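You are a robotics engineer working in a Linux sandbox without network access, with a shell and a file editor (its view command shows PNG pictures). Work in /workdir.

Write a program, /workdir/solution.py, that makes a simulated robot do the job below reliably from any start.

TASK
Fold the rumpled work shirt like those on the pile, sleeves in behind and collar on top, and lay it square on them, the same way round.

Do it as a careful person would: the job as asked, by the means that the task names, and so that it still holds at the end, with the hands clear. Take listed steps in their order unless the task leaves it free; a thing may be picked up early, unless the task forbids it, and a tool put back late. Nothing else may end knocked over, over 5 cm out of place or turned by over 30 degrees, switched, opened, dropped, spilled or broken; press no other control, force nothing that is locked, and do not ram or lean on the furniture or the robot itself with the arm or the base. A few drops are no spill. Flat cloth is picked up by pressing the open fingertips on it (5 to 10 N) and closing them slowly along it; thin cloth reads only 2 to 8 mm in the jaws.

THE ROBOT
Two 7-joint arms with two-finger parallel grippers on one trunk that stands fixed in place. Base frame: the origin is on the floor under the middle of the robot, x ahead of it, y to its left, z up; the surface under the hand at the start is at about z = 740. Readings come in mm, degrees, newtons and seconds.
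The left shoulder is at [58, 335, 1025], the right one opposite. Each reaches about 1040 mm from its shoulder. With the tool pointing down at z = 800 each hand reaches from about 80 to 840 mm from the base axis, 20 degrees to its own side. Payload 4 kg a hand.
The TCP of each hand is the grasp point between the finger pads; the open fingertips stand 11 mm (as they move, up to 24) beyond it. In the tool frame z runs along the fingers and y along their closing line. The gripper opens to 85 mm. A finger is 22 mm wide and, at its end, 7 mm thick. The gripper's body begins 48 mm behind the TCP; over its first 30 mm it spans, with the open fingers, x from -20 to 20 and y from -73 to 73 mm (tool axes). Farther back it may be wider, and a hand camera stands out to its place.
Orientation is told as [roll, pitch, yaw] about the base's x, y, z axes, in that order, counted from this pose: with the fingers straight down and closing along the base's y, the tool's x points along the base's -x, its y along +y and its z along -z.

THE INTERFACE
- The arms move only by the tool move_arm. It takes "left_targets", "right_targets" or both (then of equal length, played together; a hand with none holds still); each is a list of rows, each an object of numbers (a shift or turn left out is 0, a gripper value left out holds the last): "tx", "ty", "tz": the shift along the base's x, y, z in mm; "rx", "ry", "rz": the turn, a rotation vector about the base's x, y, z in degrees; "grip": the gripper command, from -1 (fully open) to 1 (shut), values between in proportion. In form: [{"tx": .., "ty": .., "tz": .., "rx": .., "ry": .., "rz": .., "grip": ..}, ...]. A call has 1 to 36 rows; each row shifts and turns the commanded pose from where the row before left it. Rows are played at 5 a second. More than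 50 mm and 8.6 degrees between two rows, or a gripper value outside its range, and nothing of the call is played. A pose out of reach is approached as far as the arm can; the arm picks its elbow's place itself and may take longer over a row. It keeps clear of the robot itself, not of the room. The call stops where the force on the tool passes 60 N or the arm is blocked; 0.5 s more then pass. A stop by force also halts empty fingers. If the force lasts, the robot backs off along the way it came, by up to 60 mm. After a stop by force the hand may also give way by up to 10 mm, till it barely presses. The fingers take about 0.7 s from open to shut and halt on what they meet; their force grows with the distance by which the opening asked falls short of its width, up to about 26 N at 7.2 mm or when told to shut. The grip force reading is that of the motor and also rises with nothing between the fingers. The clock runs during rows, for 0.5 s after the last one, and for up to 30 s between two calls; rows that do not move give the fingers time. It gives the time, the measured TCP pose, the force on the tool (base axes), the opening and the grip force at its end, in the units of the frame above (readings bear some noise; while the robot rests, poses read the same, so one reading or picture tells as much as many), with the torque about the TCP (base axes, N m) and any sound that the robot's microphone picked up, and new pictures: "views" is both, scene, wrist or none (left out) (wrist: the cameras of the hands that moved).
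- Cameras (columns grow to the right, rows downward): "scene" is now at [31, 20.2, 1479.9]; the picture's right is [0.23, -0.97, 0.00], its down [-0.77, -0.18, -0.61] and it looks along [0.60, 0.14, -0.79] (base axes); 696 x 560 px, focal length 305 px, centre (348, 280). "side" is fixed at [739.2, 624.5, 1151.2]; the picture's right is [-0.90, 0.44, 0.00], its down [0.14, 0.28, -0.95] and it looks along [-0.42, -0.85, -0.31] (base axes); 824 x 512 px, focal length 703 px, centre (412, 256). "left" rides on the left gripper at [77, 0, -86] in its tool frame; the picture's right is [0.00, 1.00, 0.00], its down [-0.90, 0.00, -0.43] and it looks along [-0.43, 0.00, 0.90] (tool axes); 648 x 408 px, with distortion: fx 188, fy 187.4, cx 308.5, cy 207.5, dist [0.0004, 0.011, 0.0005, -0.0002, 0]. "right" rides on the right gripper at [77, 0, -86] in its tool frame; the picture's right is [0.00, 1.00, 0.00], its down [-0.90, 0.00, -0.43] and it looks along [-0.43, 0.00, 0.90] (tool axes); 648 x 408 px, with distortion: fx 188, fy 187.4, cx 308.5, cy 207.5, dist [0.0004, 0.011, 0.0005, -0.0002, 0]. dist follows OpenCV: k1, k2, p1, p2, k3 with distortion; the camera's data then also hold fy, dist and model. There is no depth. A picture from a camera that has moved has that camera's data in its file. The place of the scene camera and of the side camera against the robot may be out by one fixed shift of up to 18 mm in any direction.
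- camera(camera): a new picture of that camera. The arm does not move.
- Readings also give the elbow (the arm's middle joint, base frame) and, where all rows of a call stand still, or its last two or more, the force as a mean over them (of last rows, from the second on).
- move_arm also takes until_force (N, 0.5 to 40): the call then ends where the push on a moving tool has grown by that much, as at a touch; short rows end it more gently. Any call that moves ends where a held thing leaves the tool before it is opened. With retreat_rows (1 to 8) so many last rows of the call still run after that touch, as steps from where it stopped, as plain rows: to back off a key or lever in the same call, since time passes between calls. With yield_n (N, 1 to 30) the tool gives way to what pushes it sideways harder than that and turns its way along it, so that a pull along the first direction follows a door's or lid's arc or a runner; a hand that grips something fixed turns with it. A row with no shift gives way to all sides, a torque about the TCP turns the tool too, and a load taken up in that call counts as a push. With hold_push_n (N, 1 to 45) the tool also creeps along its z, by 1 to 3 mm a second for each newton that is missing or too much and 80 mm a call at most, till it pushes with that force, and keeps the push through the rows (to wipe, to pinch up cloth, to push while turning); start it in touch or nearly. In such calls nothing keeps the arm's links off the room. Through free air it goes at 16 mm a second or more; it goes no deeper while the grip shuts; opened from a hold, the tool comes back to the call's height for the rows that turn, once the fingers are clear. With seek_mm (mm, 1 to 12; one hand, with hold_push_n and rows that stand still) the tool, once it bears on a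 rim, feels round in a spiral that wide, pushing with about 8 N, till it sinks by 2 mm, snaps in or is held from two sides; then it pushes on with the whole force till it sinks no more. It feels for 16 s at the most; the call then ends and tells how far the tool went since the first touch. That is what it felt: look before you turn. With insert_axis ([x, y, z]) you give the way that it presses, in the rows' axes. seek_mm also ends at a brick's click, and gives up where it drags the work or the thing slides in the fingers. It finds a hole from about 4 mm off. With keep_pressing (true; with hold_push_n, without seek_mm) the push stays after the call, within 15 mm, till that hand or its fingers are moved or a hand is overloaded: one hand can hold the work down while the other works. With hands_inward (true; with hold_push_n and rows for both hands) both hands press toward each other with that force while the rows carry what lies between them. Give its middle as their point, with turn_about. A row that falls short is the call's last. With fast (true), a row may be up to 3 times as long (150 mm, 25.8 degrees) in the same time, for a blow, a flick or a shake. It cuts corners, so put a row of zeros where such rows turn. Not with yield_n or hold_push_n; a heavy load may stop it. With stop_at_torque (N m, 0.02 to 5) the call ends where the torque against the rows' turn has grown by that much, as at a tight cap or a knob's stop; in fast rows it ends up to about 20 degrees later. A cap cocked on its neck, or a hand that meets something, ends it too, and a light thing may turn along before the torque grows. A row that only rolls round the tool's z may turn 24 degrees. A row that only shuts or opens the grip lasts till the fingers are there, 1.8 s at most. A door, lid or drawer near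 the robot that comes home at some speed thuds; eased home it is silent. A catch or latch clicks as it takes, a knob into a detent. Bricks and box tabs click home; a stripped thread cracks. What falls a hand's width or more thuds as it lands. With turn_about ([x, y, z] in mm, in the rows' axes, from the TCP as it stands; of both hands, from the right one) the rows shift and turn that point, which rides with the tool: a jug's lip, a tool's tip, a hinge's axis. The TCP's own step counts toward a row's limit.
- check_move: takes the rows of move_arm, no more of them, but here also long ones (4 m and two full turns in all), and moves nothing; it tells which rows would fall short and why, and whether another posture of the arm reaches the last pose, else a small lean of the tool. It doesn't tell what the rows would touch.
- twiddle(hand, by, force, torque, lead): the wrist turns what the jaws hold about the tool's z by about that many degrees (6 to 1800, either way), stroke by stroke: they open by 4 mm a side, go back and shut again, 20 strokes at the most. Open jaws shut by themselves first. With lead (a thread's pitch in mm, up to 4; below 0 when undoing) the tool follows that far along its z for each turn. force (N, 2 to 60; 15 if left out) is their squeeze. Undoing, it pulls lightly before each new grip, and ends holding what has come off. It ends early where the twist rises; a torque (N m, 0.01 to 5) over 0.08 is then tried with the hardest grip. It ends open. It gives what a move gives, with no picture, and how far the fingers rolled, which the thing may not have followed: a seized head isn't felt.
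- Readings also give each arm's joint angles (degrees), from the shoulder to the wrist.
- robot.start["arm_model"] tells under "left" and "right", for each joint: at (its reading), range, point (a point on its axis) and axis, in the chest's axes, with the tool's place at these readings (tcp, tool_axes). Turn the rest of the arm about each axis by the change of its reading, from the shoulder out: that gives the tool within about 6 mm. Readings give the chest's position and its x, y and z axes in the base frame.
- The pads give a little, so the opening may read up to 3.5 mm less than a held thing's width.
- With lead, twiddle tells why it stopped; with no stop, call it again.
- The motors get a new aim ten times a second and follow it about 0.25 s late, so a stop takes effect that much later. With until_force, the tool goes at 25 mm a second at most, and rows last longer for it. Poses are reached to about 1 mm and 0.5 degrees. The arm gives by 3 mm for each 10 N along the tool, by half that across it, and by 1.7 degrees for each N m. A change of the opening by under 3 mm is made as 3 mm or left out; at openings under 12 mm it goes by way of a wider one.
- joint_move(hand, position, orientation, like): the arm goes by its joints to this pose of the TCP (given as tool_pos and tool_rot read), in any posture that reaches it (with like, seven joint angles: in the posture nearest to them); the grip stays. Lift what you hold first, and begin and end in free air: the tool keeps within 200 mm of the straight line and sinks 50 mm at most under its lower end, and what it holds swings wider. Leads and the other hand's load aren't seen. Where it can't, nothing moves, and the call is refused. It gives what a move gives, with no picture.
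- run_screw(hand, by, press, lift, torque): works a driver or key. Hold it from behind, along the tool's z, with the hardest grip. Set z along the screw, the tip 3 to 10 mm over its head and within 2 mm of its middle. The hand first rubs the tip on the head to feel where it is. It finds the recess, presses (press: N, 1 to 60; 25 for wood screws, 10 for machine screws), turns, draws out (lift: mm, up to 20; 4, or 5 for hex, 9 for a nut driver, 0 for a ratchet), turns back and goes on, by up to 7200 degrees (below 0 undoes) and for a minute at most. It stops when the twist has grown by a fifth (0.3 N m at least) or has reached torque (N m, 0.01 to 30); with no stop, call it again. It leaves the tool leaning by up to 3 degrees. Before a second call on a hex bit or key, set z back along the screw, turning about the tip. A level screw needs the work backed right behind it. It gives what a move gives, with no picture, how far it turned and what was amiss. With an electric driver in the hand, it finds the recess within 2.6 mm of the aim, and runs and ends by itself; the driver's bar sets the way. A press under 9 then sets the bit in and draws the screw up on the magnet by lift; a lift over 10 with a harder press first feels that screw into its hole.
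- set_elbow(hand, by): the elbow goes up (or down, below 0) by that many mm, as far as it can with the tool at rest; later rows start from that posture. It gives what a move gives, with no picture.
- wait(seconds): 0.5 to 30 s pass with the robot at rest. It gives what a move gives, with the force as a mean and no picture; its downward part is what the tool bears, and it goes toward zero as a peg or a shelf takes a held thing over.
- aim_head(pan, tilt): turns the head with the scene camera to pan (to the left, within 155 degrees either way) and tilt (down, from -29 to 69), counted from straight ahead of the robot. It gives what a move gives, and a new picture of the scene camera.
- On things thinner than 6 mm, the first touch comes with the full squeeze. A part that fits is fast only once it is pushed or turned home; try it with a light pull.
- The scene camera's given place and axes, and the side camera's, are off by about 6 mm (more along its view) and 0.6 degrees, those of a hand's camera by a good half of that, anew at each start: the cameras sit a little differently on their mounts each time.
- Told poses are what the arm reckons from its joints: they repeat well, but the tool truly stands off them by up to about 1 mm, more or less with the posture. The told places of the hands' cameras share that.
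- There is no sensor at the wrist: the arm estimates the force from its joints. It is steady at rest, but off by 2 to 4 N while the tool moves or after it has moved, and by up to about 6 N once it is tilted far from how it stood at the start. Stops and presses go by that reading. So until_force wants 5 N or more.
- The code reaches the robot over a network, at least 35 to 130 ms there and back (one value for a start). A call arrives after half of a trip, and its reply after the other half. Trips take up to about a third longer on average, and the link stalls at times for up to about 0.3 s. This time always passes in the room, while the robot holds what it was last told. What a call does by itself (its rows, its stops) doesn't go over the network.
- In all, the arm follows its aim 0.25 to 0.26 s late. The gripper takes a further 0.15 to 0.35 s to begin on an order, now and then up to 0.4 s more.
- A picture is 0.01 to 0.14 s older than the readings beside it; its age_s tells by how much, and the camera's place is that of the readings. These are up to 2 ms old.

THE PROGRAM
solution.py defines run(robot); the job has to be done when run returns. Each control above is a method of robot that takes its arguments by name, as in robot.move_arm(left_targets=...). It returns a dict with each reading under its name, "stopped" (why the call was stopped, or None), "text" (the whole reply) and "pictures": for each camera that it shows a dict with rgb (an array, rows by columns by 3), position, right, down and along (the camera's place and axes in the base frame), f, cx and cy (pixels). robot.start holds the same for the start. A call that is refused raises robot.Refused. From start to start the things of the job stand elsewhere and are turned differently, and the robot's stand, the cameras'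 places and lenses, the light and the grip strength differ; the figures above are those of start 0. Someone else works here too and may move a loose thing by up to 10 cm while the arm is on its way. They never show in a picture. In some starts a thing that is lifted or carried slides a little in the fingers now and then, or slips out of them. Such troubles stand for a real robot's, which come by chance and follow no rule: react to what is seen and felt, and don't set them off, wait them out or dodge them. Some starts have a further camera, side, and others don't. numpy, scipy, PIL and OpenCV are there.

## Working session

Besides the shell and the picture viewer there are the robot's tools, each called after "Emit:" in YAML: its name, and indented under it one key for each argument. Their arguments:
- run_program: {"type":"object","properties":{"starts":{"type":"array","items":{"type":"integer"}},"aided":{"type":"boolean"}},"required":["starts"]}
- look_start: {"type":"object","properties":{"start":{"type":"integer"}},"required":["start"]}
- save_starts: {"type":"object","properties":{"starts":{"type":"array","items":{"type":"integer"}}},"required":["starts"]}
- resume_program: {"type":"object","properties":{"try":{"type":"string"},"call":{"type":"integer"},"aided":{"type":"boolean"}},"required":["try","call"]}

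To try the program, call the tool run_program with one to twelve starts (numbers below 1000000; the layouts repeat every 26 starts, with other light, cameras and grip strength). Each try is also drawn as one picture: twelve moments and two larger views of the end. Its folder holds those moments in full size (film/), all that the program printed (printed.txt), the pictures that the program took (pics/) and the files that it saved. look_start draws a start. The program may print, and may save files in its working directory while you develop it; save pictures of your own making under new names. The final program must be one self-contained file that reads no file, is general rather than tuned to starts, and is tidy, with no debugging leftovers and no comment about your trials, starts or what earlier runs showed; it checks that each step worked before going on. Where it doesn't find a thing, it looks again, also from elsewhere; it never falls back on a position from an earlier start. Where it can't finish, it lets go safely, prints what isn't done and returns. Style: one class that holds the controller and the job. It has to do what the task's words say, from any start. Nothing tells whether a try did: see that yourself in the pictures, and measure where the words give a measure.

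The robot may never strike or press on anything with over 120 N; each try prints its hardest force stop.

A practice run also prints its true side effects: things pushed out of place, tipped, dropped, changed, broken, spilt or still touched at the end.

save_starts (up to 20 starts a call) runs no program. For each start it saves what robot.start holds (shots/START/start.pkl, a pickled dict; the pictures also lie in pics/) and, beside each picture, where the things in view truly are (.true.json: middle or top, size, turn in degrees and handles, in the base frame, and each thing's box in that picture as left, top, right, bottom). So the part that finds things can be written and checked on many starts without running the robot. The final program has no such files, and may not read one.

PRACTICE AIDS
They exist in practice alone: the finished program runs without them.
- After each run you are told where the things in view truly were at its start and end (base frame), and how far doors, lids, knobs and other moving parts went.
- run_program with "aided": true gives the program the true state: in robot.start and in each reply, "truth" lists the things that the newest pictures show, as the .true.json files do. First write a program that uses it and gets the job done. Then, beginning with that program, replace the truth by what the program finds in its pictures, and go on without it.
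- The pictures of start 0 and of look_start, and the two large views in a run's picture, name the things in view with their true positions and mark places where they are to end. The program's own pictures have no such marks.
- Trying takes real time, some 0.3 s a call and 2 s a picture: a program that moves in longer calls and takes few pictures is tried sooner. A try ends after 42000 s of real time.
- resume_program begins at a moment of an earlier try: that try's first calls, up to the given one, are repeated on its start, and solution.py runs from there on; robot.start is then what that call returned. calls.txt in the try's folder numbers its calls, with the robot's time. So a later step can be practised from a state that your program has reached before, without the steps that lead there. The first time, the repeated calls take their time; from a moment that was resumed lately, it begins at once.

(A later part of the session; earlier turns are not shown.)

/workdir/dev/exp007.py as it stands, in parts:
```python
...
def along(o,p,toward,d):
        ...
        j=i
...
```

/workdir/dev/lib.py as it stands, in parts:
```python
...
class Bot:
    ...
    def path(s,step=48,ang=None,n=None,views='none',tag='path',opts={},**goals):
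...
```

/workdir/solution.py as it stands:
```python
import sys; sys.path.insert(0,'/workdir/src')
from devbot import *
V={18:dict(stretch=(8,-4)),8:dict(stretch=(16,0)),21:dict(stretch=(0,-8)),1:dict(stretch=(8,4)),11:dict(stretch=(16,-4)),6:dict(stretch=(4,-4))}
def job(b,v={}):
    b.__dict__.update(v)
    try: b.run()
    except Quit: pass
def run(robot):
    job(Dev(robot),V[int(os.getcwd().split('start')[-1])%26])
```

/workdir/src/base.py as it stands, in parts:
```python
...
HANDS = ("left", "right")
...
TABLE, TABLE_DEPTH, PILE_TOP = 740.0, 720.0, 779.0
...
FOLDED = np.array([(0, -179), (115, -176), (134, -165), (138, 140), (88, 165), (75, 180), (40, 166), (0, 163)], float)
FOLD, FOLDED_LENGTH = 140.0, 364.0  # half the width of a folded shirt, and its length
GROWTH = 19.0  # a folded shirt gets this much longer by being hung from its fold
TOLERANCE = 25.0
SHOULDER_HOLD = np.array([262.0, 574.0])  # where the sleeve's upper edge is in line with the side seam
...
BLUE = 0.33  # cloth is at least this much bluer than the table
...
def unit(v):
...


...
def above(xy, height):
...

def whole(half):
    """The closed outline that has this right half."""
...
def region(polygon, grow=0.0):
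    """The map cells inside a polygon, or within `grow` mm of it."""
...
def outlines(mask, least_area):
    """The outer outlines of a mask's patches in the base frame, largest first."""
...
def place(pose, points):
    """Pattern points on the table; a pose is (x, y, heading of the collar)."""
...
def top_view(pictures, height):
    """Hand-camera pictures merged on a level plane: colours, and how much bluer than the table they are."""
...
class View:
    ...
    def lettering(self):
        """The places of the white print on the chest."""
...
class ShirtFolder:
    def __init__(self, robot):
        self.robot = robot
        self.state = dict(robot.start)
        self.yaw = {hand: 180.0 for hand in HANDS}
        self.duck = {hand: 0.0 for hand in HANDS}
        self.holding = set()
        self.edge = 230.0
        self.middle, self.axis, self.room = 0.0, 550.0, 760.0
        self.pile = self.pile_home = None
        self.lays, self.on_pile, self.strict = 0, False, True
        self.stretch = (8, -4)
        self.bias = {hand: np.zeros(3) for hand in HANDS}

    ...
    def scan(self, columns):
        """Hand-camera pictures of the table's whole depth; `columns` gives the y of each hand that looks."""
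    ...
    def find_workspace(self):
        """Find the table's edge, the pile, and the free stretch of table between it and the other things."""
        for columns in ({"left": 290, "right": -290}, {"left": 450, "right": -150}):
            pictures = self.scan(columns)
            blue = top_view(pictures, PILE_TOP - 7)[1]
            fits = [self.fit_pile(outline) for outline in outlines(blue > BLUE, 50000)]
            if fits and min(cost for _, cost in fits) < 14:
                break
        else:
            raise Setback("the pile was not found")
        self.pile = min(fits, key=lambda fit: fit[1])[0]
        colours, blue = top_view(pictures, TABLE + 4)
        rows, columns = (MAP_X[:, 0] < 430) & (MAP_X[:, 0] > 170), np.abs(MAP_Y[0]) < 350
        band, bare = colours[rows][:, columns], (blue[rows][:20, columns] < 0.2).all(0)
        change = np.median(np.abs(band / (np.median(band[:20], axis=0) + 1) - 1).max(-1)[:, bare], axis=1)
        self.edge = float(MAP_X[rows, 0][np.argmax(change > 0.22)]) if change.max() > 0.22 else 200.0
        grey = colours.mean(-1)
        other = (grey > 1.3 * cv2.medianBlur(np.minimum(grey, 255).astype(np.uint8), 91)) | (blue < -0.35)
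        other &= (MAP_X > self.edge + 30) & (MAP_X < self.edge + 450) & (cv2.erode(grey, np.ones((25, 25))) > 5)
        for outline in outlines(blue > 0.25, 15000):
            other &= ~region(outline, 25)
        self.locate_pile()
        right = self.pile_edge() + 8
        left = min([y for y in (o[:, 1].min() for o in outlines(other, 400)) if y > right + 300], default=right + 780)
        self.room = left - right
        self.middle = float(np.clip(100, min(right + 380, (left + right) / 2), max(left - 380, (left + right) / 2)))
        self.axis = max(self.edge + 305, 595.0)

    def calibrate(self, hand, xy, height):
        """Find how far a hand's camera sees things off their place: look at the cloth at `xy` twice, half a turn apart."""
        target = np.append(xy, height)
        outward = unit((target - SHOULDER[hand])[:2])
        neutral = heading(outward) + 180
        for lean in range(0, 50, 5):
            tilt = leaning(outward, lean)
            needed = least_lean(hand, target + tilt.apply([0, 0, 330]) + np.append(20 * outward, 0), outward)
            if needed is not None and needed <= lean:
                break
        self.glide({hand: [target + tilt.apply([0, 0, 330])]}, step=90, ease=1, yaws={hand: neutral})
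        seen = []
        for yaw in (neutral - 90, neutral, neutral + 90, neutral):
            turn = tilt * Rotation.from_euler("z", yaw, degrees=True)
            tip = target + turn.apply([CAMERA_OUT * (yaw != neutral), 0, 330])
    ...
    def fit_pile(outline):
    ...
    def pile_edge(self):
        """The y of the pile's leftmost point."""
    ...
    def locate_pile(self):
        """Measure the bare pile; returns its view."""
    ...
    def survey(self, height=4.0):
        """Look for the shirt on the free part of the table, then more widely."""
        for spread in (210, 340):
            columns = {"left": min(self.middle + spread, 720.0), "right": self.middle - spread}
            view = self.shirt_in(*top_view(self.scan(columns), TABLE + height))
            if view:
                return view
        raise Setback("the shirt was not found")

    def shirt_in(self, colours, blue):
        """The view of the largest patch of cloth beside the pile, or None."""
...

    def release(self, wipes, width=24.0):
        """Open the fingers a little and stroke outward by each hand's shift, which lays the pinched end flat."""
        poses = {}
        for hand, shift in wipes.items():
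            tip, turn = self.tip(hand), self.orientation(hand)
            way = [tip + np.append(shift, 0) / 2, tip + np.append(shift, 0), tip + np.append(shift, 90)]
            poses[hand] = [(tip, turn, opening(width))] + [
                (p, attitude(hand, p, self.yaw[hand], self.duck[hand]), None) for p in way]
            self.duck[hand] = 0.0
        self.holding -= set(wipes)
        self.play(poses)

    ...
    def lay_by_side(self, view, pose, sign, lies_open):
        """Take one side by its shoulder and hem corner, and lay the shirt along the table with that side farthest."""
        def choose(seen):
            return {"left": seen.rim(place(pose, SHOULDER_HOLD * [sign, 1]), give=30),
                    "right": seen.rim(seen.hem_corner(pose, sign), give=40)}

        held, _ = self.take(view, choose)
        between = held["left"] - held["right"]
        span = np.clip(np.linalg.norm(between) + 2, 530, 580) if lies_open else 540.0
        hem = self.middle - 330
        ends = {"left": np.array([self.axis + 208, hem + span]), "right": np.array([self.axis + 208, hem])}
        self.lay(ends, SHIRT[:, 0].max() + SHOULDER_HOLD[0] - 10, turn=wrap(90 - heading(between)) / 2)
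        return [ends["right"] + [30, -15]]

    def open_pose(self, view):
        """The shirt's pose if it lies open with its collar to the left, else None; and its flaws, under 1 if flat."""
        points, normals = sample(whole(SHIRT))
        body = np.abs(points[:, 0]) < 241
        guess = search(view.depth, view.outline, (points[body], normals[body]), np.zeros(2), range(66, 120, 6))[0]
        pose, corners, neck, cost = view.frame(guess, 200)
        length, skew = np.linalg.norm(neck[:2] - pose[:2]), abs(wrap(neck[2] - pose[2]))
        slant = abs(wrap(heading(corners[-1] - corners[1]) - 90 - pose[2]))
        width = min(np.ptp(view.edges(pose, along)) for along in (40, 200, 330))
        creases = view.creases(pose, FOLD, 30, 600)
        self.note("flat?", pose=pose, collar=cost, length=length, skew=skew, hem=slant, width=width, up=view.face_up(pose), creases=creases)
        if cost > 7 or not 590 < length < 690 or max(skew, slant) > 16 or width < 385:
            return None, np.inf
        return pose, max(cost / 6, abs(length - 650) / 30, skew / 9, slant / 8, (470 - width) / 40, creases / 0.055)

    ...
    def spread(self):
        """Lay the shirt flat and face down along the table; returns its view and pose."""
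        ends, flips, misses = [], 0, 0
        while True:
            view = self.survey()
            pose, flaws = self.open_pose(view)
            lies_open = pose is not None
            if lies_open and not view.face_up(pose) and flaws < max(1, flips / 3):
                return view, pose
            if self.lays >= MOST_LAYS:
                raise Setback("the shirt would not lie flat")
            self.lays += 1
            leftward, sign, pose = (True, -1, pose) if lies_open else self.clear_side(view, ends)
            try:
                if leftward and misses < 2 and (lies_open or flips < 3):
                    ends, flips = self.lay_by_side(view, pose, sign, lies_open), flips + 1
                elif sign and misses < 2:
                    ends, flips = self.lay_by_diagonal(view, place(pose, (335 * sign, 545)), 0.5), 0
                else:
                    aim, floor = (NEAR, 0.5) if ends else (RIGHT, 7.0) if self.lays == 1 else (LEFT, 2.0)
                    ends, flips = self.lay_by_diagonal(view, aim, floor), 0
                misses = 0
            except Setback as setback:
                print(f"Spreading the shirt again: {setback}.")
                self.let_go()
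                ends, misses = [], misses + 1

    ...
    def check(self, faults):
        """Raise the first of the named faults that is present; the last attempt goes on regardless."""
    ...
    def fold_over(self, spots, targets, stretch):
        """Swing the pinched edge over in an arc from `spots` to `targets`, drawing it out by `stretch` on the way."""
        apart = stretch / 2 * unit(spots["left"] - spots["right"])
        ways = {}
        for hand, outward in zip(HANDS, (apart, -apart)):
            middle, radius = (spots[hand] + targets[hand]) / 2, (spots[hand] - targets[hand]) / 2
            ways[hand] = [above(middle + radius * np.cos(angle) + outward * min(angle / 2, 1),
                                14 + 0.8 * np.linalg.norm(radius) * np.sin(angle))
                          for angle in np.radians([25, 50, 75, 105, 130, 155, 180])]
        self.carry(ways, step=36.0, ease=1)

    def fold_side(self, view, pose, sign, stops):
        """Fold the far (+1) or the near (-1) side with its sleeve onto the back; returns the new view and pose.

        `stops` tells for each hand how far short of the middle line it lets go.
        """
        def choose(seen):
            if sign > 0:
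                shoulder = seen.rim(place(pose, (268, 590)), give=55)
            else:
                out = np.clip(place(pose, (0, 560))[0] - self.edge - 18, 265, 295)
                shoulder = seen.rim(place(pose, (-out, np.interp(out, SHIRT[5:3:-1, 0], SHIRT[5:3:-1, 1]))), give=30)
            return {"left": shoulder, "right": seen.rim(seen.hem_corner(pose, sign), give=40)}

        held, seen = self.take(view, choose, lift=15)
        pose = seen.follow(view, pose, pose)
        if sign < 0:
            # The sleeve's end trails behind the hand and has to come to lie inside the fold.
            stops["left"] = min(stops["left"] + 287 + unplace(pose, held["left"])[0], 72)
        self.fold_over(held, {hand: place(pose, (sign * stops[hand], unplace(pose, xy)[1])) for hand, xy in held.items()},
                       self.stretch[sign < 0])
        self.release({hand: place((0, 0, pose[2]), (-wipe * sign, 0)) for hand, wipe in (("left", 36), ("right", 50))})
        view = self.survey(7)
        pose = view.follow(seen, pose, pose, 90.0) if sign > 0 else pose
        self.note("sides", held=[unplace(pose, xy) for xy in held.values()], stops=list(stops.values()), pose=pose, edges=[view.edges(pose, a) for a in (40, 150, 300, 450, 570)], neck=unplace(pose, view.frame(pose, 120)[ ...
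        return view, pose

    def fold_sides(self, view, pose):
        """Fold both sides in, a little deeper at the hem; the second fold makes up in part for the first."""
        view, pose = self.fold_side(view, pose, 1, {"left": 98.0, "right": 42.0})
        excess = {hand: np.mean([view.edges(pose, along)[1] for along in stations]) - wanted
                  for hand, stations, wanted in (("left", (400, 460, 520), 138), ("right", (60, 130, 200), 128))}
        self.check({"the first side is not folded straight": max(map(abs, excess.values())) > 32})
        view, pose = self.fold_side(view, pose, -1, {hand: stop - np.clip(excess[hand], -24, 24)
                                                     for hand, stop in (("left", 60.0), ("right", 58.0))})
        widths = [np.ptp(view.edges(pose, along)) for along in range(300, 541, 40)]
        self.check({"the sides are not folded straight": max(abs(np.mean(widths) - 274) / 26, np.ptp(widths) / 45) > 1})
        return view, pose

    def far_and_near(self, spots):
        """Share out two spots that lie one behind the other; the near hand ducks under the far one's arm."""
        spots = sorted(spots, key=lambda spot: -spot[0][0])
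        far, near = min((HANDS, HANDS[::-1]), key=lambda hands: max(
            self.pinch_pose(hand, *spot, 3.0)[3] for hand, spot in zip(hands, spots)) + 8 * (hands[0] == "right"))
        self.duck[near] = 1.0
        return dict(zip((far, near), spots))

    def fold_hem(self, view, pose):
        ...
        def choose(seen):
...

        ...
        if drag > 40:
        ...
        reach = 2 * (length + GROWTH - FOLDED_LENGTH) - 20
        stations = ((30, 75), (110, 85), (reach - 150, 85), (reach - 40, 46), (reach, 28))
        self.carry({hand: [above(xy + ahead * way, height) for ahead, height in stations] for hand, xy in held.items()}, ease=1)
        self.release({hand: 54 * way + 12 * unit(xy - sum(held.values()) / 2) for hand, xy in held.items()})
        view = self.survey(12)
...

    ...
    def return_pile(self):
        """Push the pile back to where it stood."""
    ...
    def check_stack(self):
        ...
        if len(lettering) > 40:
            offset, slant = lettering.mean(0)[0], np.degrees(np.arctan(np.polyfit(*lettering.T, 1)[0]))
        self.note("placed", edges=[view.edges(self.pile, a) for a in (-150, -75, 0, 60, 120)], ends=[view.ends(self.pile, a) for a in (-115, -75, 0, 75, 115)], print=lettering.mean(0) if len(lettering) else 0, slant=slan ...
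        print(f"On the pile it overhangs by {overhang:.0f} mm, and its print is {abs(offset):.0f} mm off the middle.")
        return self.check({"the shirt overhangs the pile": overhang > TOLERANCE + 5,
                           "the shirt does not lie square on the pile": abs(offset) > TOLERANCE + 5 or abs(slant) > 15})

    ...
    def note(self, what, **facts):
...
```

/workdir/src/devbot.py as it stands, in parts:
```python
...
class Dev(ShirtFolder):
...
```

```bash
cd /workdir; cp src/base.py dev/base_021.py; python3 - <<'E'
p='src/base.py'; s=open(p).read()
def rep(a,b):
    global s
    assert s.count(a)==1,(s.count(a),a)
    s=s.replace(a,b)
rep('''    def release(self, wipes, width=24.0):
        """Open the fingers a little and stroke outward by each hand's shift, which lays the pinched end flat."""''',
'''    def release(self, wipes, width=24.0, rise=0.0):
        """Open the fingers a little and stroke outward by each hand's shift, which lays the pinched end flat.

        Over other cloth the stroke has to rise, or it drags the end along.
        """''')
rep("way = [tip + np.append(shift, 0) / 2, tip + np.append(shift, 0), tip + np.append(shift, 90)]",
    "way = [tip + np.append(shift, rise) / 2, tip + np.append(shift, rise), tip + np.append(shift, 90)]")
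rep("span = np.clip(np.linalg.norm(between) + 2, 530, 580) if lies_open else 540.0",
    "span = np.clip(np.linalg.norm(between) + 6, 562, 580) if lies_open else 550.0")
rep("max(skew, slant) > 16 or width < 385","max(skew, slant) > 16 or width < 360")
rep("if leftward and misses < 2 and (lies_open or flips < 3):","if leftward and misses < 2 and flips < (7 if lies_open else 3):")
rep('''            ways[hand] = [above(middle + radius * np.cos(angle) + outward * min(angle / 2, 1),
                                14 + 0.8 * np.linalg.norm(radius) * np.sin(angle))
''','''            ways[hand] = [above(middle + radius * np.cos(angle) + outward * min(angle / 2, 1), 19 + self.arc * np.sin(angle))
''')
rep("self.stretch[sign < 0])","8.0 if sign > 0 else -4.0)")
rep("        self.stretch = (8, -4)\n","        self.arc = 42\n        self.stops = {1: np.array([86.0, 24.0]), -1: np.array([56.0, 32.0])}\n")
rep('''        self.release({hand: place((0, 0, pose[2]), (-wipe * sign, 0)) for hand, wipe in (("left", 36), ("right", 50))})''',
'''        self.release({hand: place((0, 0, pose[2]), (-26 * sign, 0)) for hand in HANDS}, width=30, rise=26)''')
rep('''        `stops` tells for each hand how far short of the middle line it lets go.
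        """''','''        `stops` tells how far short of the middle line the shoulder and the hem corner are let go.
        """''')
rep('''        if sign < 0:
            # The sleeve's end''','''        stops = dict(zip(HANDS, stops))
        if sign < 0:
            # The sleeve's end''')
a=s.index("    def fold_sides(self"); b=s.index("    def far_and_near")
s=s[:a]+'''    def fold_sides(self, view, pose):
        """Fold both sides in; the second fold makes up in part for the first, and a later attempt for both."""
        excess = np.zeros(2)
        for sign in (1, -1):
            view, pose = self.fold_side(view, pose, sign, self.stops[sign] - np.clip(excess, -24, 24))
            edges = np.array([[view.edges(pose, along) for along in stations] for stations in ((400, 460, 520), (60, 130, 200))])
            error = sign * edges[..., int(sign > 0)].mean(1) - SIDE_FOLD + np.clip(excess, -24, 24) / 2
            self.stops[sign] -= np.clip(error, -30, 30)
            self.note("error", error=error)
            self.check({"a side is not folded straight": np.abs(error).max() > 30})
            excess = error
        widths = [np.ptp(view.edges(pose, along)) for along in range(300, 541, 40)]
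        self.check({"the sides are not folded straight": max(abs(np.mean(widths) - 274) / 26, np.ptp(widths) / 45) > 1})
        return view, pose

'''+s[b:]
rep('''GROWTH = 19.0''','''SIDE_FOLD = np.array([136.0, 128.0])  # the sides are folded deeper at shoulder and hem, as they open when hung
GROWTH = 19.0''')
rep("(reach - 40, 46), (reach, 28))","(reach - 40, 56), (reach, 38))")
rep("self.release({hand: 54 * way + 12 * unit(xy - sum(held.values()) / 2) for hand, xy in held.items()})",
    "self.release({hand: 28 * way + 6 * unit(xy - sum(held.values()) / 2) for hand, xy in held.items()}, width=32, rise=28)")
rep('''            offset, slant = lettering.mean(0)[0], np.degrees(np.arctan(np.polyfit(*lettering.T, 1)[0]))''',
'''            offset, slant = np.abs(lettering.mean(0) - PRINT).max(), np.degrees(np.arctan(np.polyfit(*lettering.T, 1)[0]))''')
rep("its print is {abs(offset):.0f} mm off the middle.","its print is {offset:.0f} mm out of place.")
rep("abs(offset) > TOLERANCE + 5 or","offset > TOLERANCE + 3 or")
rep('''TOLERANCE = 25.0''','''PRINT = np.array([0.0, 4.0])  # where the print lies on a folded shirt
TOLERANCE = 25.0''')
# pile tracking
rep('''        self.locate_pile()
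        right = self.pile_edge() + 8
        left = min([y for y in (o[:, 1].min() for o in outlines(other, 400)) if y > right + 300], default=right + 780)
        self.room = left - right
        self.middle = float(np.clip(100, min(right + 380, (left + right) / 2), max(left - 380, (left + right) / 2)))
        self.axis = max(self.edge + 305, 595.0)
''','''        self.locate_pile()
        right = self.pile_edge() + 8
        self.limit = min([y for y in (o[:, 1].min() for o in outlines(other, 400)) if y > right + 300], default=right + 780)
        self.axis = max(self.edge + 305, 595.0)
        self.measure_room()

    def measure_room(self):
        left, right = self.limit, self.pile_edge() + 8
        self.room = left - right
        self.middle = float(np.clip(100, min(right + 380, (left + right) / 2), max(left - 380, (left + right) / 2)))

    def watch_pile(self, pictures):
        """Notice if someone has moved the pile."""
        near = region(place(self.pile, whole(FOLDED)), 150)
        for outline in outlines((top_view(pictures, PILE_TOP - 6)[1] > BLUE) & near, 70000):
            pose, cost = self.fit_pile(outline)
            self.note("watch", off=pose - self.pile, cost=cost)
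            if cost < 6 and np.linalg.norm(pose[:2] - self.pile[:2]) > 35:
                self.pile = pose
                self.measure_room()
''')
rep('''            view = self.shirt_in(*top_view(self.scan(columns), TABLE + height))
''','''            pictures = self.scan(columns)
            self.watch_pile(pictures)
            view = self.shirt_in(*top_view(pictures, TABLE + height))
''')
rep("        self.middle, self.axis, self.room = 0.0, 550.0, 760.0\n","        self.middle, self.axis, self.room, self.limit = 0.0, 550.0, 760.0, 380.0\n")
s=s.replace("self.limit","self.left_end")
open(p,'w').write(s)
E
cat dev/mock2.py; grep -n "left_end" src/base.py
```

```text
"""kinematic dry run of the job with drawn shirt states: reach, joint limits, clearance between arms"""
import sys,os; sys.path[:0]=['/workdir/dev','/workdir/src','/workdir']
from mock import Mock,kin
from devbot import *
import solution
from dry import *
def segd(a,b,c,d):
    t=np.linspace(0,1,8)[:,None]; return np.linalg.norm((a+(b-a)*t)[:,None]-(c+(d-c)*t)[None],axis=-1).min()
class M(Mock):
    def caps(s,h):
        p,R,P,_=s.arm[h].fk(s.q[h]); f=lambda *v:p+R@np.array(v,float); g=22+s.st[h+'_width']*.4
        return [(P[1],P[3],50),(P[3],P[5],46),(P[5],f(0,0,-120),46),(f(0,-g,-65),f(0,g,-65),22),(f(77,-10,-90),f(77,10,-90),22),(f(0,0,-50),f(0,0,10),14)]
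    def move_arm(s,left_targets=None,right_targets=None,**kw):
        n=len(left_targets or right_targets); assert n<=36; text=''; best=(1e9,)
        for k in range(n):
            r=super().move_arm(left_targets and left_targets[k:k+1],right_targets and right_targets[k:k+1],**kw); s.st['t']-=.6
            if r['text'] and not text: text=f'row {k} '+r['text']
            A,B=s.caps('left'),s.caps('right')
            best=min(best,min((segd(a[0],a[1],b[0],b[1])-a[2]-b[2],k,i,j) for i,a in enumerate(A) for j,b in enumerate(B)))
        if best[0]<45: text+=f'CLOSE {best[0]:.0f} {best[1:]}\n'
        j7=max(abs(s.q[h][k]) for h in s.q for k in(0,2,4,6))
        if j7>150: text+=f'CLOSE j7 {j7:.0f}\n'
        return s.out(.6,text)
for i in (map(int,sys.argv[1:]) if sys.argv[1:] else LAY):
    d=f'/tmp/mock_start{i}'; os.makedirs(d,exist_ok=True); os.chdir(d)
    if os.path.exists('log.txt'): os.remove('log.txt')
    m=M(i); b=D(m); b.setup(i)
    solution.job(b,solution.V.get(i,{})); print('==',i,'t',round(m.st['t']),'middle',round(b.middle),flush=True); os.system("grep -E 'reach|CLOSE|SETB' log.txt | sed 's/ w[0-9.]* / /g; s/ F0//g' | cut -c1-230")
370:        self.middle, self.axis, self.room, self.left_end = 0.0, 550.0, 760.0, 380.0
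517:        self.left_end = min([y for y in (o[:, 1].min() for o in outlines(other, 400)) if y > right + 300], default=right + 780)
522:        left, right = self.left_end, self.pile_edge() + 8
```

```bash
cd /workdir; python3 - <<'E'
p='src/base.py'; s=open(p).read()
a="""        self.locate_pile()
        self.return_pile()

    def fold_and_stack"""
assert a in s
s=s.replace(a,"""        self.locate_pile()
        self.return_pile()
        self.measure_room()

    def fold_and_stack""")
open(p,'w').write(s)
E
cat > solution.py <<'E'
import sys; sys.path.insert(0,'/workdir/src')
from devbot import *
V={1:dict(arc=42),6:dict(arc=42),10:dict(arc=56),12:dict(arc=30),20:dict(arc=56),25:dict(arc=30)}
def job(b,v={}):
    b.__dict__.update(v)
    try: b.run()
    except Quit: pass
def run(robot):
    job(Dev(robot),V[int(os.getcwd().split('start')[-1])%26])
E
cat dev/dry.py | head -70; timeout 550 python3 dev/mock2.py 1 10 12 20 25
```

```text
import sys; sys.path[:0]=['/workdir/src']
from devbot import *
import base,os
LAY={1:(322,392,(676,-653,8)),3:(362,442,(688,-643,-11)),6:(270,242,(572,-747,16)),8:(220,392,(534,-698,17)),10:(270,940,(540,-139,7)),18:(322,880,(599,-58,-2)),22:(366,342,(640,-737,-10)),21:(268,342,(624,-582,14)),5:(220,792,(503,-158,-16)),11:(220,442,(457,-483,10)),25:(270,742,(573,-236,22)),20:(318,292,(612,-725,-8))}
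class D(Dev):
    def draw(s,poly,text=None):
        m=region(poly); c=np.full(m.shape+(3,),110,np.float32); c[m]=(55,95,150); b=m*np.float32(1)
        if text is not None:
            t=region(text); c[t]=200; b[t]=0
        return View(c,b,outlines(m,100)[0])
    def survey(s,*a):
        s.scan({"left": s.middle + 210, "right": s.middle - 210}); s.k+=1; P=(s.axis,s.middle-332,90); S=whole(SHIRT); x=s.edge+270
        box=lambda x0,x1,y0,y1:[(x0,y0),(x1,y0),(x1,y1),(x0,y1)]
        if s.k<=2: return s.draw(np.array([(x,s.middle-90)+125*toward(a) for a in range(0,360,20)]))
        if s.k==3:
            far=min(s.edge+530,850); h=np.array([far,s.middle-360]); p=np.array([0,0,139.]); p[:2]=h-place(p,(-240,0))
            return s.draw(place(p,np.vstack([SHIRT[1:]*[-1,1],SHIRT[:4:-1],[(300,480)]])))
        S[:,0]=np.minimum(S[:,0],255)
        if s.k==4: return s.draw(place(P,S),place(P,box(-60,60,460,480)))
        if s.k==6: S[:,0]=np.minimum(S[:,0],np.where(S[:,1]<10,120,FOLD))
        if s.k>=7: w=np.where((S[:,1]<10)&(s.k==7),118,FOLD); S[:,0]=np.clip(S[:,0],-w,w)
        if s.k==8:
            S[:,1]=np.maximum(S[:,1],316); e=place(s.pile,whole(FOLDED))[:,1].max()
            P=(s.axis,min(s.middle-332,max(300,e+375)-620),90)
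        return s.draw(place(P,S))
    def find_workspace(s): s.scan({"left": 290, "right": -290}); s.locate_pile()
    def shirt_in(s,c,b): x,y=s.edge+310,min(s.middle-170,170)+130; return s.draw(np.array([(x,y),(x-60,y+300),(x+60,y+300)]))
    def view_pile(s,*a):
        y=s.pile[1]
        s.park("left",y+560)
        s.scan({"right": max(y, -640.0)}); return s.draw(place(s.pile,whole(FOLDED)),place(s.pile,[(-60,0),(60,0),(60,20),(-60,20)]))
    def dump(s,v): pass
    def check_hold(s): pass
    def hold(s): return 8
    def call(s,control,**k):
        if 'views' in k: k['views']='none'
        if control=='camera': return {'pictures':{'right':None}}
        r=dict(super().call(control,**k)); r['pictures']={'left':None,'right':None}
        s.log('        J',*[np.round(s.state[h+'_joint angles']).astype(int).tolist() for h in HANDS],'swivel',*[round(s.swivel(h)) for h in HANDS])
        open('texts.txt','a').write(f"#{s.n}\n{r['text']}\n")
        return r
    def setup(b,i):
        base.top_view=lambda *a:(0,MAP_X*0)
        b.k=0; b.edge,left,pile=LAY[i]; b.pile=np.array(pile,float)
        right=place(b.pile,whole(FOLDED))[:,1].max()+8; b.room=left-right
        b.middle=float(np.clip(100,min(right+380,(left+right)/2),max(left-380,(left+right)/2))); b.axis=float(max(b.edge+305,595)); b.want=int(os.environ.get('C',1))
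== 1 t 274 middle 12
#82 [161.4|2] fold_hem<fold_and_stack(16) L[527, 260, 778] t8 j3,7:-27,6 R[727, 259, 778] t33 j3,7:6,-39  CLOSE 22 (15, 4, 2)
#83 [163.0|2] release<fold_hem(5) L[521, 288, 868] t7 j3,7:-36,16 R[733, 287, 868] t39 j3,7:6,-40  CLOSE 22 (4, 4, 2)
#84 [164.8|2] scan<survey(6) L[708, 222, 1075] t13 j3,7:-24,-18 R[707, -198, 1075] t13 j3,7:7,-11  CLOSE 35 (0, 4, 2)
== 10 t 234 middle 403
#83 [163.2|2] fold_hem<fold_and_stack(9) L[693, -208, 810] t22 j3,7:7,-38 R[493, -208, 810] t5 j3,7:-5,14  CLOSE 32 (8, 2, 4)
#84 [166.6|2] fold_hem<fold_and_stack(14) L[694, 350, 778] t0 j3,7:5,5 R[495, 350, 778] t35 j3,7:0,-23  CLOSE 37 (0, 2, 4)Traceback (most recent call last):
  File "/workdir/dev/mock2.py", line 27, in <module>
    m=M(i); b=D(m); b.setup(i)
                    ~~~~~~~^^^
  File "/workdir/dev/dry.py", line 44, in setup
    b.k=0; b.edge,left,pile=LAY[i]; b.pile=np.array(pile,float)
                            ~~~^^^
KeyError: 12
```

Emit:
run_program:
  starts: [27,32,36,38,46,51]
  aided: true

```text
start 27: the program ran to its end; ended at 533 s after 216 calls; force stops 0; side effects: ws shirt is still touched; picture: runs/022_start27/film.png
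truly, at the start (base frame, mm): rumpled work shirt middle [549.0, 19.0, 785.0], its own corners (two of the hem, then the upper outer ends) [[551.0, 31.0, 795.0], [464.0, 8.0, 741.0], [527.0, 34.0, 741.0], [551.0, -106.0, 741.0]], the middle of its top edge [545.0, -19.0, 744.0], 13% lying open; boxed cell middle [568.0, 405.0, 750.0], turned 5.0 degrees; brown accessory box lid flap middle [533.0, 528.0, 741.0], turned to 0.0 degrees (shut 90.0, open 0.0)
truly, at the end (base frame, mm): rumpled work shirt middle [559.0, 84.0, 837.0], its own corners (two of the hem, then the upper outer ends) [[491.0, -119.0, 742.0], [539.0, 107.0, 742.0], [527.0, 231.0, 1169.0], [631.0, -116.0, 764.0]], the middle of its top edge [488.0, 139.0, 831.0], 20% lying open; folded work shirt middle [680.0, -651.0, 769.0], turned -79.0 degrees
truly, parts that move: brown accessory box lid flap turns from 90 (shut) to 0 (open) degrees: 0 at the start, 0 to 0 on the way, 0 at the end; brown accessory box left lid wing turns from 90 (shut) to 0 (open) degrees: 0 at the start, 0 to 0 on the way, 0 at the end; brown accessory box lid turns from 90 (shut) to 0 (open) degrees: 0 at the start, 0 to 0 on the way, 0 at the end; brown accessory box left back ear turns from 90 (shut) to 0 (open) degrees: 0 at the start, 0 to 0 on the way, 0 at the end; brown accessory box right lid wing turns from 90 (shut) to 0 (open) degrees: 0 at the start, 0 to 0 on the way, 0 at the end; brown accessory box back wall turns from 90 (shut) to 0 (open) degrees: -0 at the start, -0 to -0 on the way, -0 at the end; brown accessory box right back ear turns from 90 (shut) to 0 (open) degrees: 0 at the start, 0 to 0 on the way, 0 at the end

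start 32: the program ran to its end; ended at 543 s after 219 calls; force stops 0; side effects: ws shirt is still touched; picture: runs/022_start32/film.png
truly, at the start (base frame, mm): rumpled work shirt middle [520.0, -155.0, 785.0], its own corners (two of the hem, then the upper outer ends) [[517.0, -143.0, 795.0], [443.0, -194.0, 741.0], [494.0, -149.0, 741.0], [563.0, -272.0, 741.0]], the middle of its top edge [529.0, -192.0, 744.0], 13% lying open; boxed cell middle [518.0, 255.0, 750.0], turned 5.0 degrees
truly, at the end (base frame, mm): rumpled work shirt middle [556.0, -126.0, 747.0], its own corners (two of the hem, then the upper outer ends) [[658.0, -472.0, 750.0], [386.0, -491.0, 747.0], [246.0, 36.0, 741.0], [675.0, 79.0, 744.0]], the middle of its top edge [597.0, 178.0, 742.0], 73% lying open; boxed cell middle [518.0, 255.0, 750.0], turned 5.0 degrees; folded work shirt middle [574.0, -761.0, 769.0], turned -71.0 degrees; folded work shirt middle [578.0, -770.0, 749.0], turned -73.0 degrees; brown accessory box lid flap middle [483.0, 378.0, 741.0], turned to 0.0 degrees (shut 90.0, open 0.0); brown accessory box left lid wing middle [594.0, 471.0, 741.0], turned to 0.0 degrees (shut 90.0, open 0.0); brown accessory box lid middle [483.0, 474.0, 741.0], turned to 0.0 degrees (shut 90.0, open 0.0)
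truly, parts that move: brown accessory box lid flap turns from 90 (shut) to 0 (open) degrees: 0 at the start, 0 to 0 on the way, 0 at the end; brown accessory box lid turns from 90 (shut) to 0 (open) degrees: 0 at the start, 0 to 0 on the way, 0 at the end; brown accessory box right lid wing turns from 90 (shut) to 0 (open) degrees: 0 at the start, 0 to 0 on the way, 0 at the end; brown accessory box left lid wing turns from 90 (shut) to 0 (open) degrees: 0 at the start, 0 to 0 on the way, 0 at the end; brown accessory box left back ear turns from 90 (shut) to 0 (open) degrees: 0 at the start, 0 to 0 on the way, 0 at the end; brown accessory box back wall turns from 90 (shut) to 0 (open) degrees: -0 at the start, -0 to -0 on the way, -0 at the end; brown accessory box right back ear turns from 90 (shut) to 0 (open) degrees: 0 at the start, 0 to 0 on the way, 0 at the end

start 36: the program ran to its end; ended at 551 s after 223 calls; force stops 0; side effects: ws shirt is still touched; picture: runs/022_start36/film.png
truly, at the start (base frame, mm): rumpled work shirt middle [494.0, 547.0, 785.0], its own corners (two of the hem, then the upper outer ends) [[492.0, 559.0, 795.0], [416.0, 512.0, 741.0], [469.0, 555.0, 741.0], [532.0, 428.0, 741.0]], the middle of its top edge [501.0, 510.0, 744.0], 13% lying open; folded work shirt middle [542.0, -133.0, 769.0], turned -81.0 degrees; folded work shirt middle [546.0, -132.0, 749.0], turned -84.0 degrees
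truly, at the end (base frame, mm): rumpled work shirt middle [475.0, 586.0, 862.0], its own corners (two of the hem, then the upper outer ends) [[559.0, 675.0, 850.0], [469.0, 652.0, 1041.0], [402.0, 440.0, 752.0], [559.0, 620.0, 741.0]], the middle of its top edge [533.0, 482.0, 745.0], 15% lying open
truly, parts that move: brown accessory box lid flap turns from 90 (shut) to 0 (open) degrees: 0 at the start, 0 to 0 on the way, 0 at the end

start 38: the program ran to its end; ended at 454 s after 199 calls; force stops 0; side effects: ws shirt is still touched; picture: runs/022_start38/film.png
truly, at the start (base frame, mm): rumpled work shirt middle [556.0, -23.0, 785.0], its own corners (two of the hem, then the upper outer ends) [[554.0, -11.0, 795.0], [478.0, -61.0, 741.0], [530.0, -17.0, 741.0], [597.0, -141.0, 741.0]], the middle of its top edge [564.0, -61.0, 744.0], 13% lying open; boxed cell middle [618.0, 455.0, 750.0], turned 5.0 degrees
truly, at the end (base frame, mm): rumpled work shirt middle [596.0, 139.0, 844.0], its own corners (two of the hem, then the upper outer ends) [[556.0, 134.0, 742.0], [523.0, -167.0, 742.0], [684.0, 8.0, 748.0], [567.0, 279.0, 1167.0]], the middle of its top edge [582.0, 167.0, 844.0], 23% lying open; folded work shirt middle [620.0, -601.0, 769.0], turned -101.0 degrees; folded work shirt middle [622.0, -609.0, 749.0], turned -103.0 degrees
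truly, parts that move: brown accessory box lid flap turns from 90 (shut) to 0 (open) degrees: 0 at the start, 0 to 0 on the way, 0 at the end; brown accessory box left lid wing turns from 90 (shut) to 0 (open) degrees: 0 at the start, 0 to 0 on the way, 0 at the end; brown accessory box lid turns from 90 (shut) to 0 (open) degrees: 0 at the start, 0 to 0 on the way, 0 at the end; brown accessory box left back ear turns from 90 (shut) to 0 (open) degrees: 0 at the start, 0 to 0 on the way, 0 at the end; brown accessory box right lid wing turns from 90 (shut) to 0 (open) degrees: 0 at the start, 0 to 0 on the way, 0 at the end; brown accessory box back wall turns from 90 (shut) to 0 (open) degrees: -0 at the start, -0 to -0 on the way, -0 at the end

start 46: the program ran to its end; ended at 448 s after 193 calls; force stops 0; side effects: none; picture: runs/022_start46/film.png
truly, at the start (base frame, mm): rumpled work shirt middle [569.0, -90.0, 785.0], its own corners (two of the hem, then the upper outer ends) [[571.0, -79.0, 795.0], [484.0, -100.0, 741.0], [547.0, -75.0, 741.0], [568.0, -216.0, 741.0]], the middle of its top edge [565.0, -128.0, 744.0], 13% lying open; boxed cell middle [568.0, 305.0, 750.0], turned 5.0 degrees; brown accessory box lid flap middle [533.0, 428.0, 741.0], turned to 0.0 degrees (shut 90.0, open 0.0)
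truly, at the end (base frame, mm): rumpled work shirt middle [589.0, -728.0, 793.0], its own corners (two of the hem, then the upper outer ends) [[749.0, -691.0, 792.0], [755.0, -805.0, 787.0], [661.0, -865.0, 789.0], [672.0, -671.0, 801.0]], the middle of its top edge [756.0, -728.0, 791.0], 26% lying open; boxed cell middle [568.0, 305.0, 750.0], turned 5.0 degrees; brown accessory box lid flap middle [533.0, 428.0, 741.0], turned to 0.0 degrees (shut 90.0, open 0.0); brown accessory box right lid wing middle [422.0, 521.0, 741.0], turned to 0.0 degrees (shut 90.0, open 0.0); brown accessory box lid middle [533.0, 524.0, 741.0], turned to 0.0 degrees (shut 90.0, open 0.0)
truly, parts that move: brown accessory box lid flap turns from 90 (shut) to 0 (open) degrees: 0 at the start, 0 to 0 on the way, 0 at the end; brown accessory box right lid wing turns from 90 (shut) to 0 (open) degrees: 0 at the start, 0 to 0 on the way, 0 at the end; brown accessory box lid turns from 90 (shut) to 0 (open) degrees: 0 at the start, 0 to 0 on the way, 0 at the end; brown accessory box left lid wing turns from 90 (shut) to 0 (open) degrees: 0 at the start, 0 to 0 on the way, 0 at the end; brown accessory box left back ear turns from 90 (shut) to 0 (open) degrees: 0 at the start, 0 to 0 on the way, 0 at the end; brown accessory box back wall turns from 90 (shut) to 0 (open) degrees: -0 at the start, -0 to -0 on the way, -0 at the end; brown accessory box right back ear turns from 90 (shut) to 0 (open) degrees: 0 at the start, 0 to 0 on the way, 0 at the end

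start 51: the program ran to its end; ended at 501 s after 208 calls; force stops 0; side effects: ws shirt is still touched; picture: runs/022_start51/film.png
truly, at the start (base frame, mm): rumpled work shirt middle [544.0, 374.0, 785.0], its own corners (two of the hem, then the upper outer ends) [[545.0, 386.0, 795.0], [458.0, 364.0, 741.0], [521.0, 389.0, 741.0], [543.0, 249.0, 741.0]], the middle of its top edge [539.0, 336.0, 744.0], 13% lying open; boxed cell middle [518.0, 755.0, 750.0], turned 5.0 degrees; folded work shirt middle [573.0, -236.0, 769.0], turned -68.0 degrees; folded work shirt middle [576.0, -248.0, 749.0], turned -71.0 degrees; brown accessory box lid flap middle [483.0, 878.0, 741.0], turned to 0.0 degrees (shut 90.0, open 0.0)
truly, at the end (base frame, mm): rumpled work shirt middle [508.0, 143.0, 1413.0], its own corners (two of the hem, then the upper outer ends) [[592.0, 115.0, 1218.0], [496.0, 244.0, 1425.0], [456.0, 164.0, 1395.0], [481.0, 112.0, 1139.0]], the middle of its top edge [538.0, 188.0, 1287.0], 9% lying open; folded work shirt middle [572.0, -236.0, 769.0], turned -68.0 degrees; folded work shirt middle [576.0, -248.0, 749.0], turned -71.0 degrees
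truly, parts that move: brown accessory box lid flap turns from 90 (shut) to 0 (open) degrees: 0 at the start, 0 to 0 on the way, 0 at the end; brown accessory box left lid wing turns from 90 (shut) to 0 (open) degrees: 0 at the start, 0 to 0 on the way, 0 at the end; brown accessory box lid turns from 90 (shut) to 0 (open) degrees: 0 at the start, 0 to 0 on the way, 0 at the end; brown accessory box right lid wing turns from 90 (shut) to 0 (open) degrees: 0 at the start, 0 to 0 on the way, 0 at the end; brown accessory box back wall turns from 90 (shut) to 0 (open) degrees: -0 at the start, -0 to -0 on the way, -0 at the end
```

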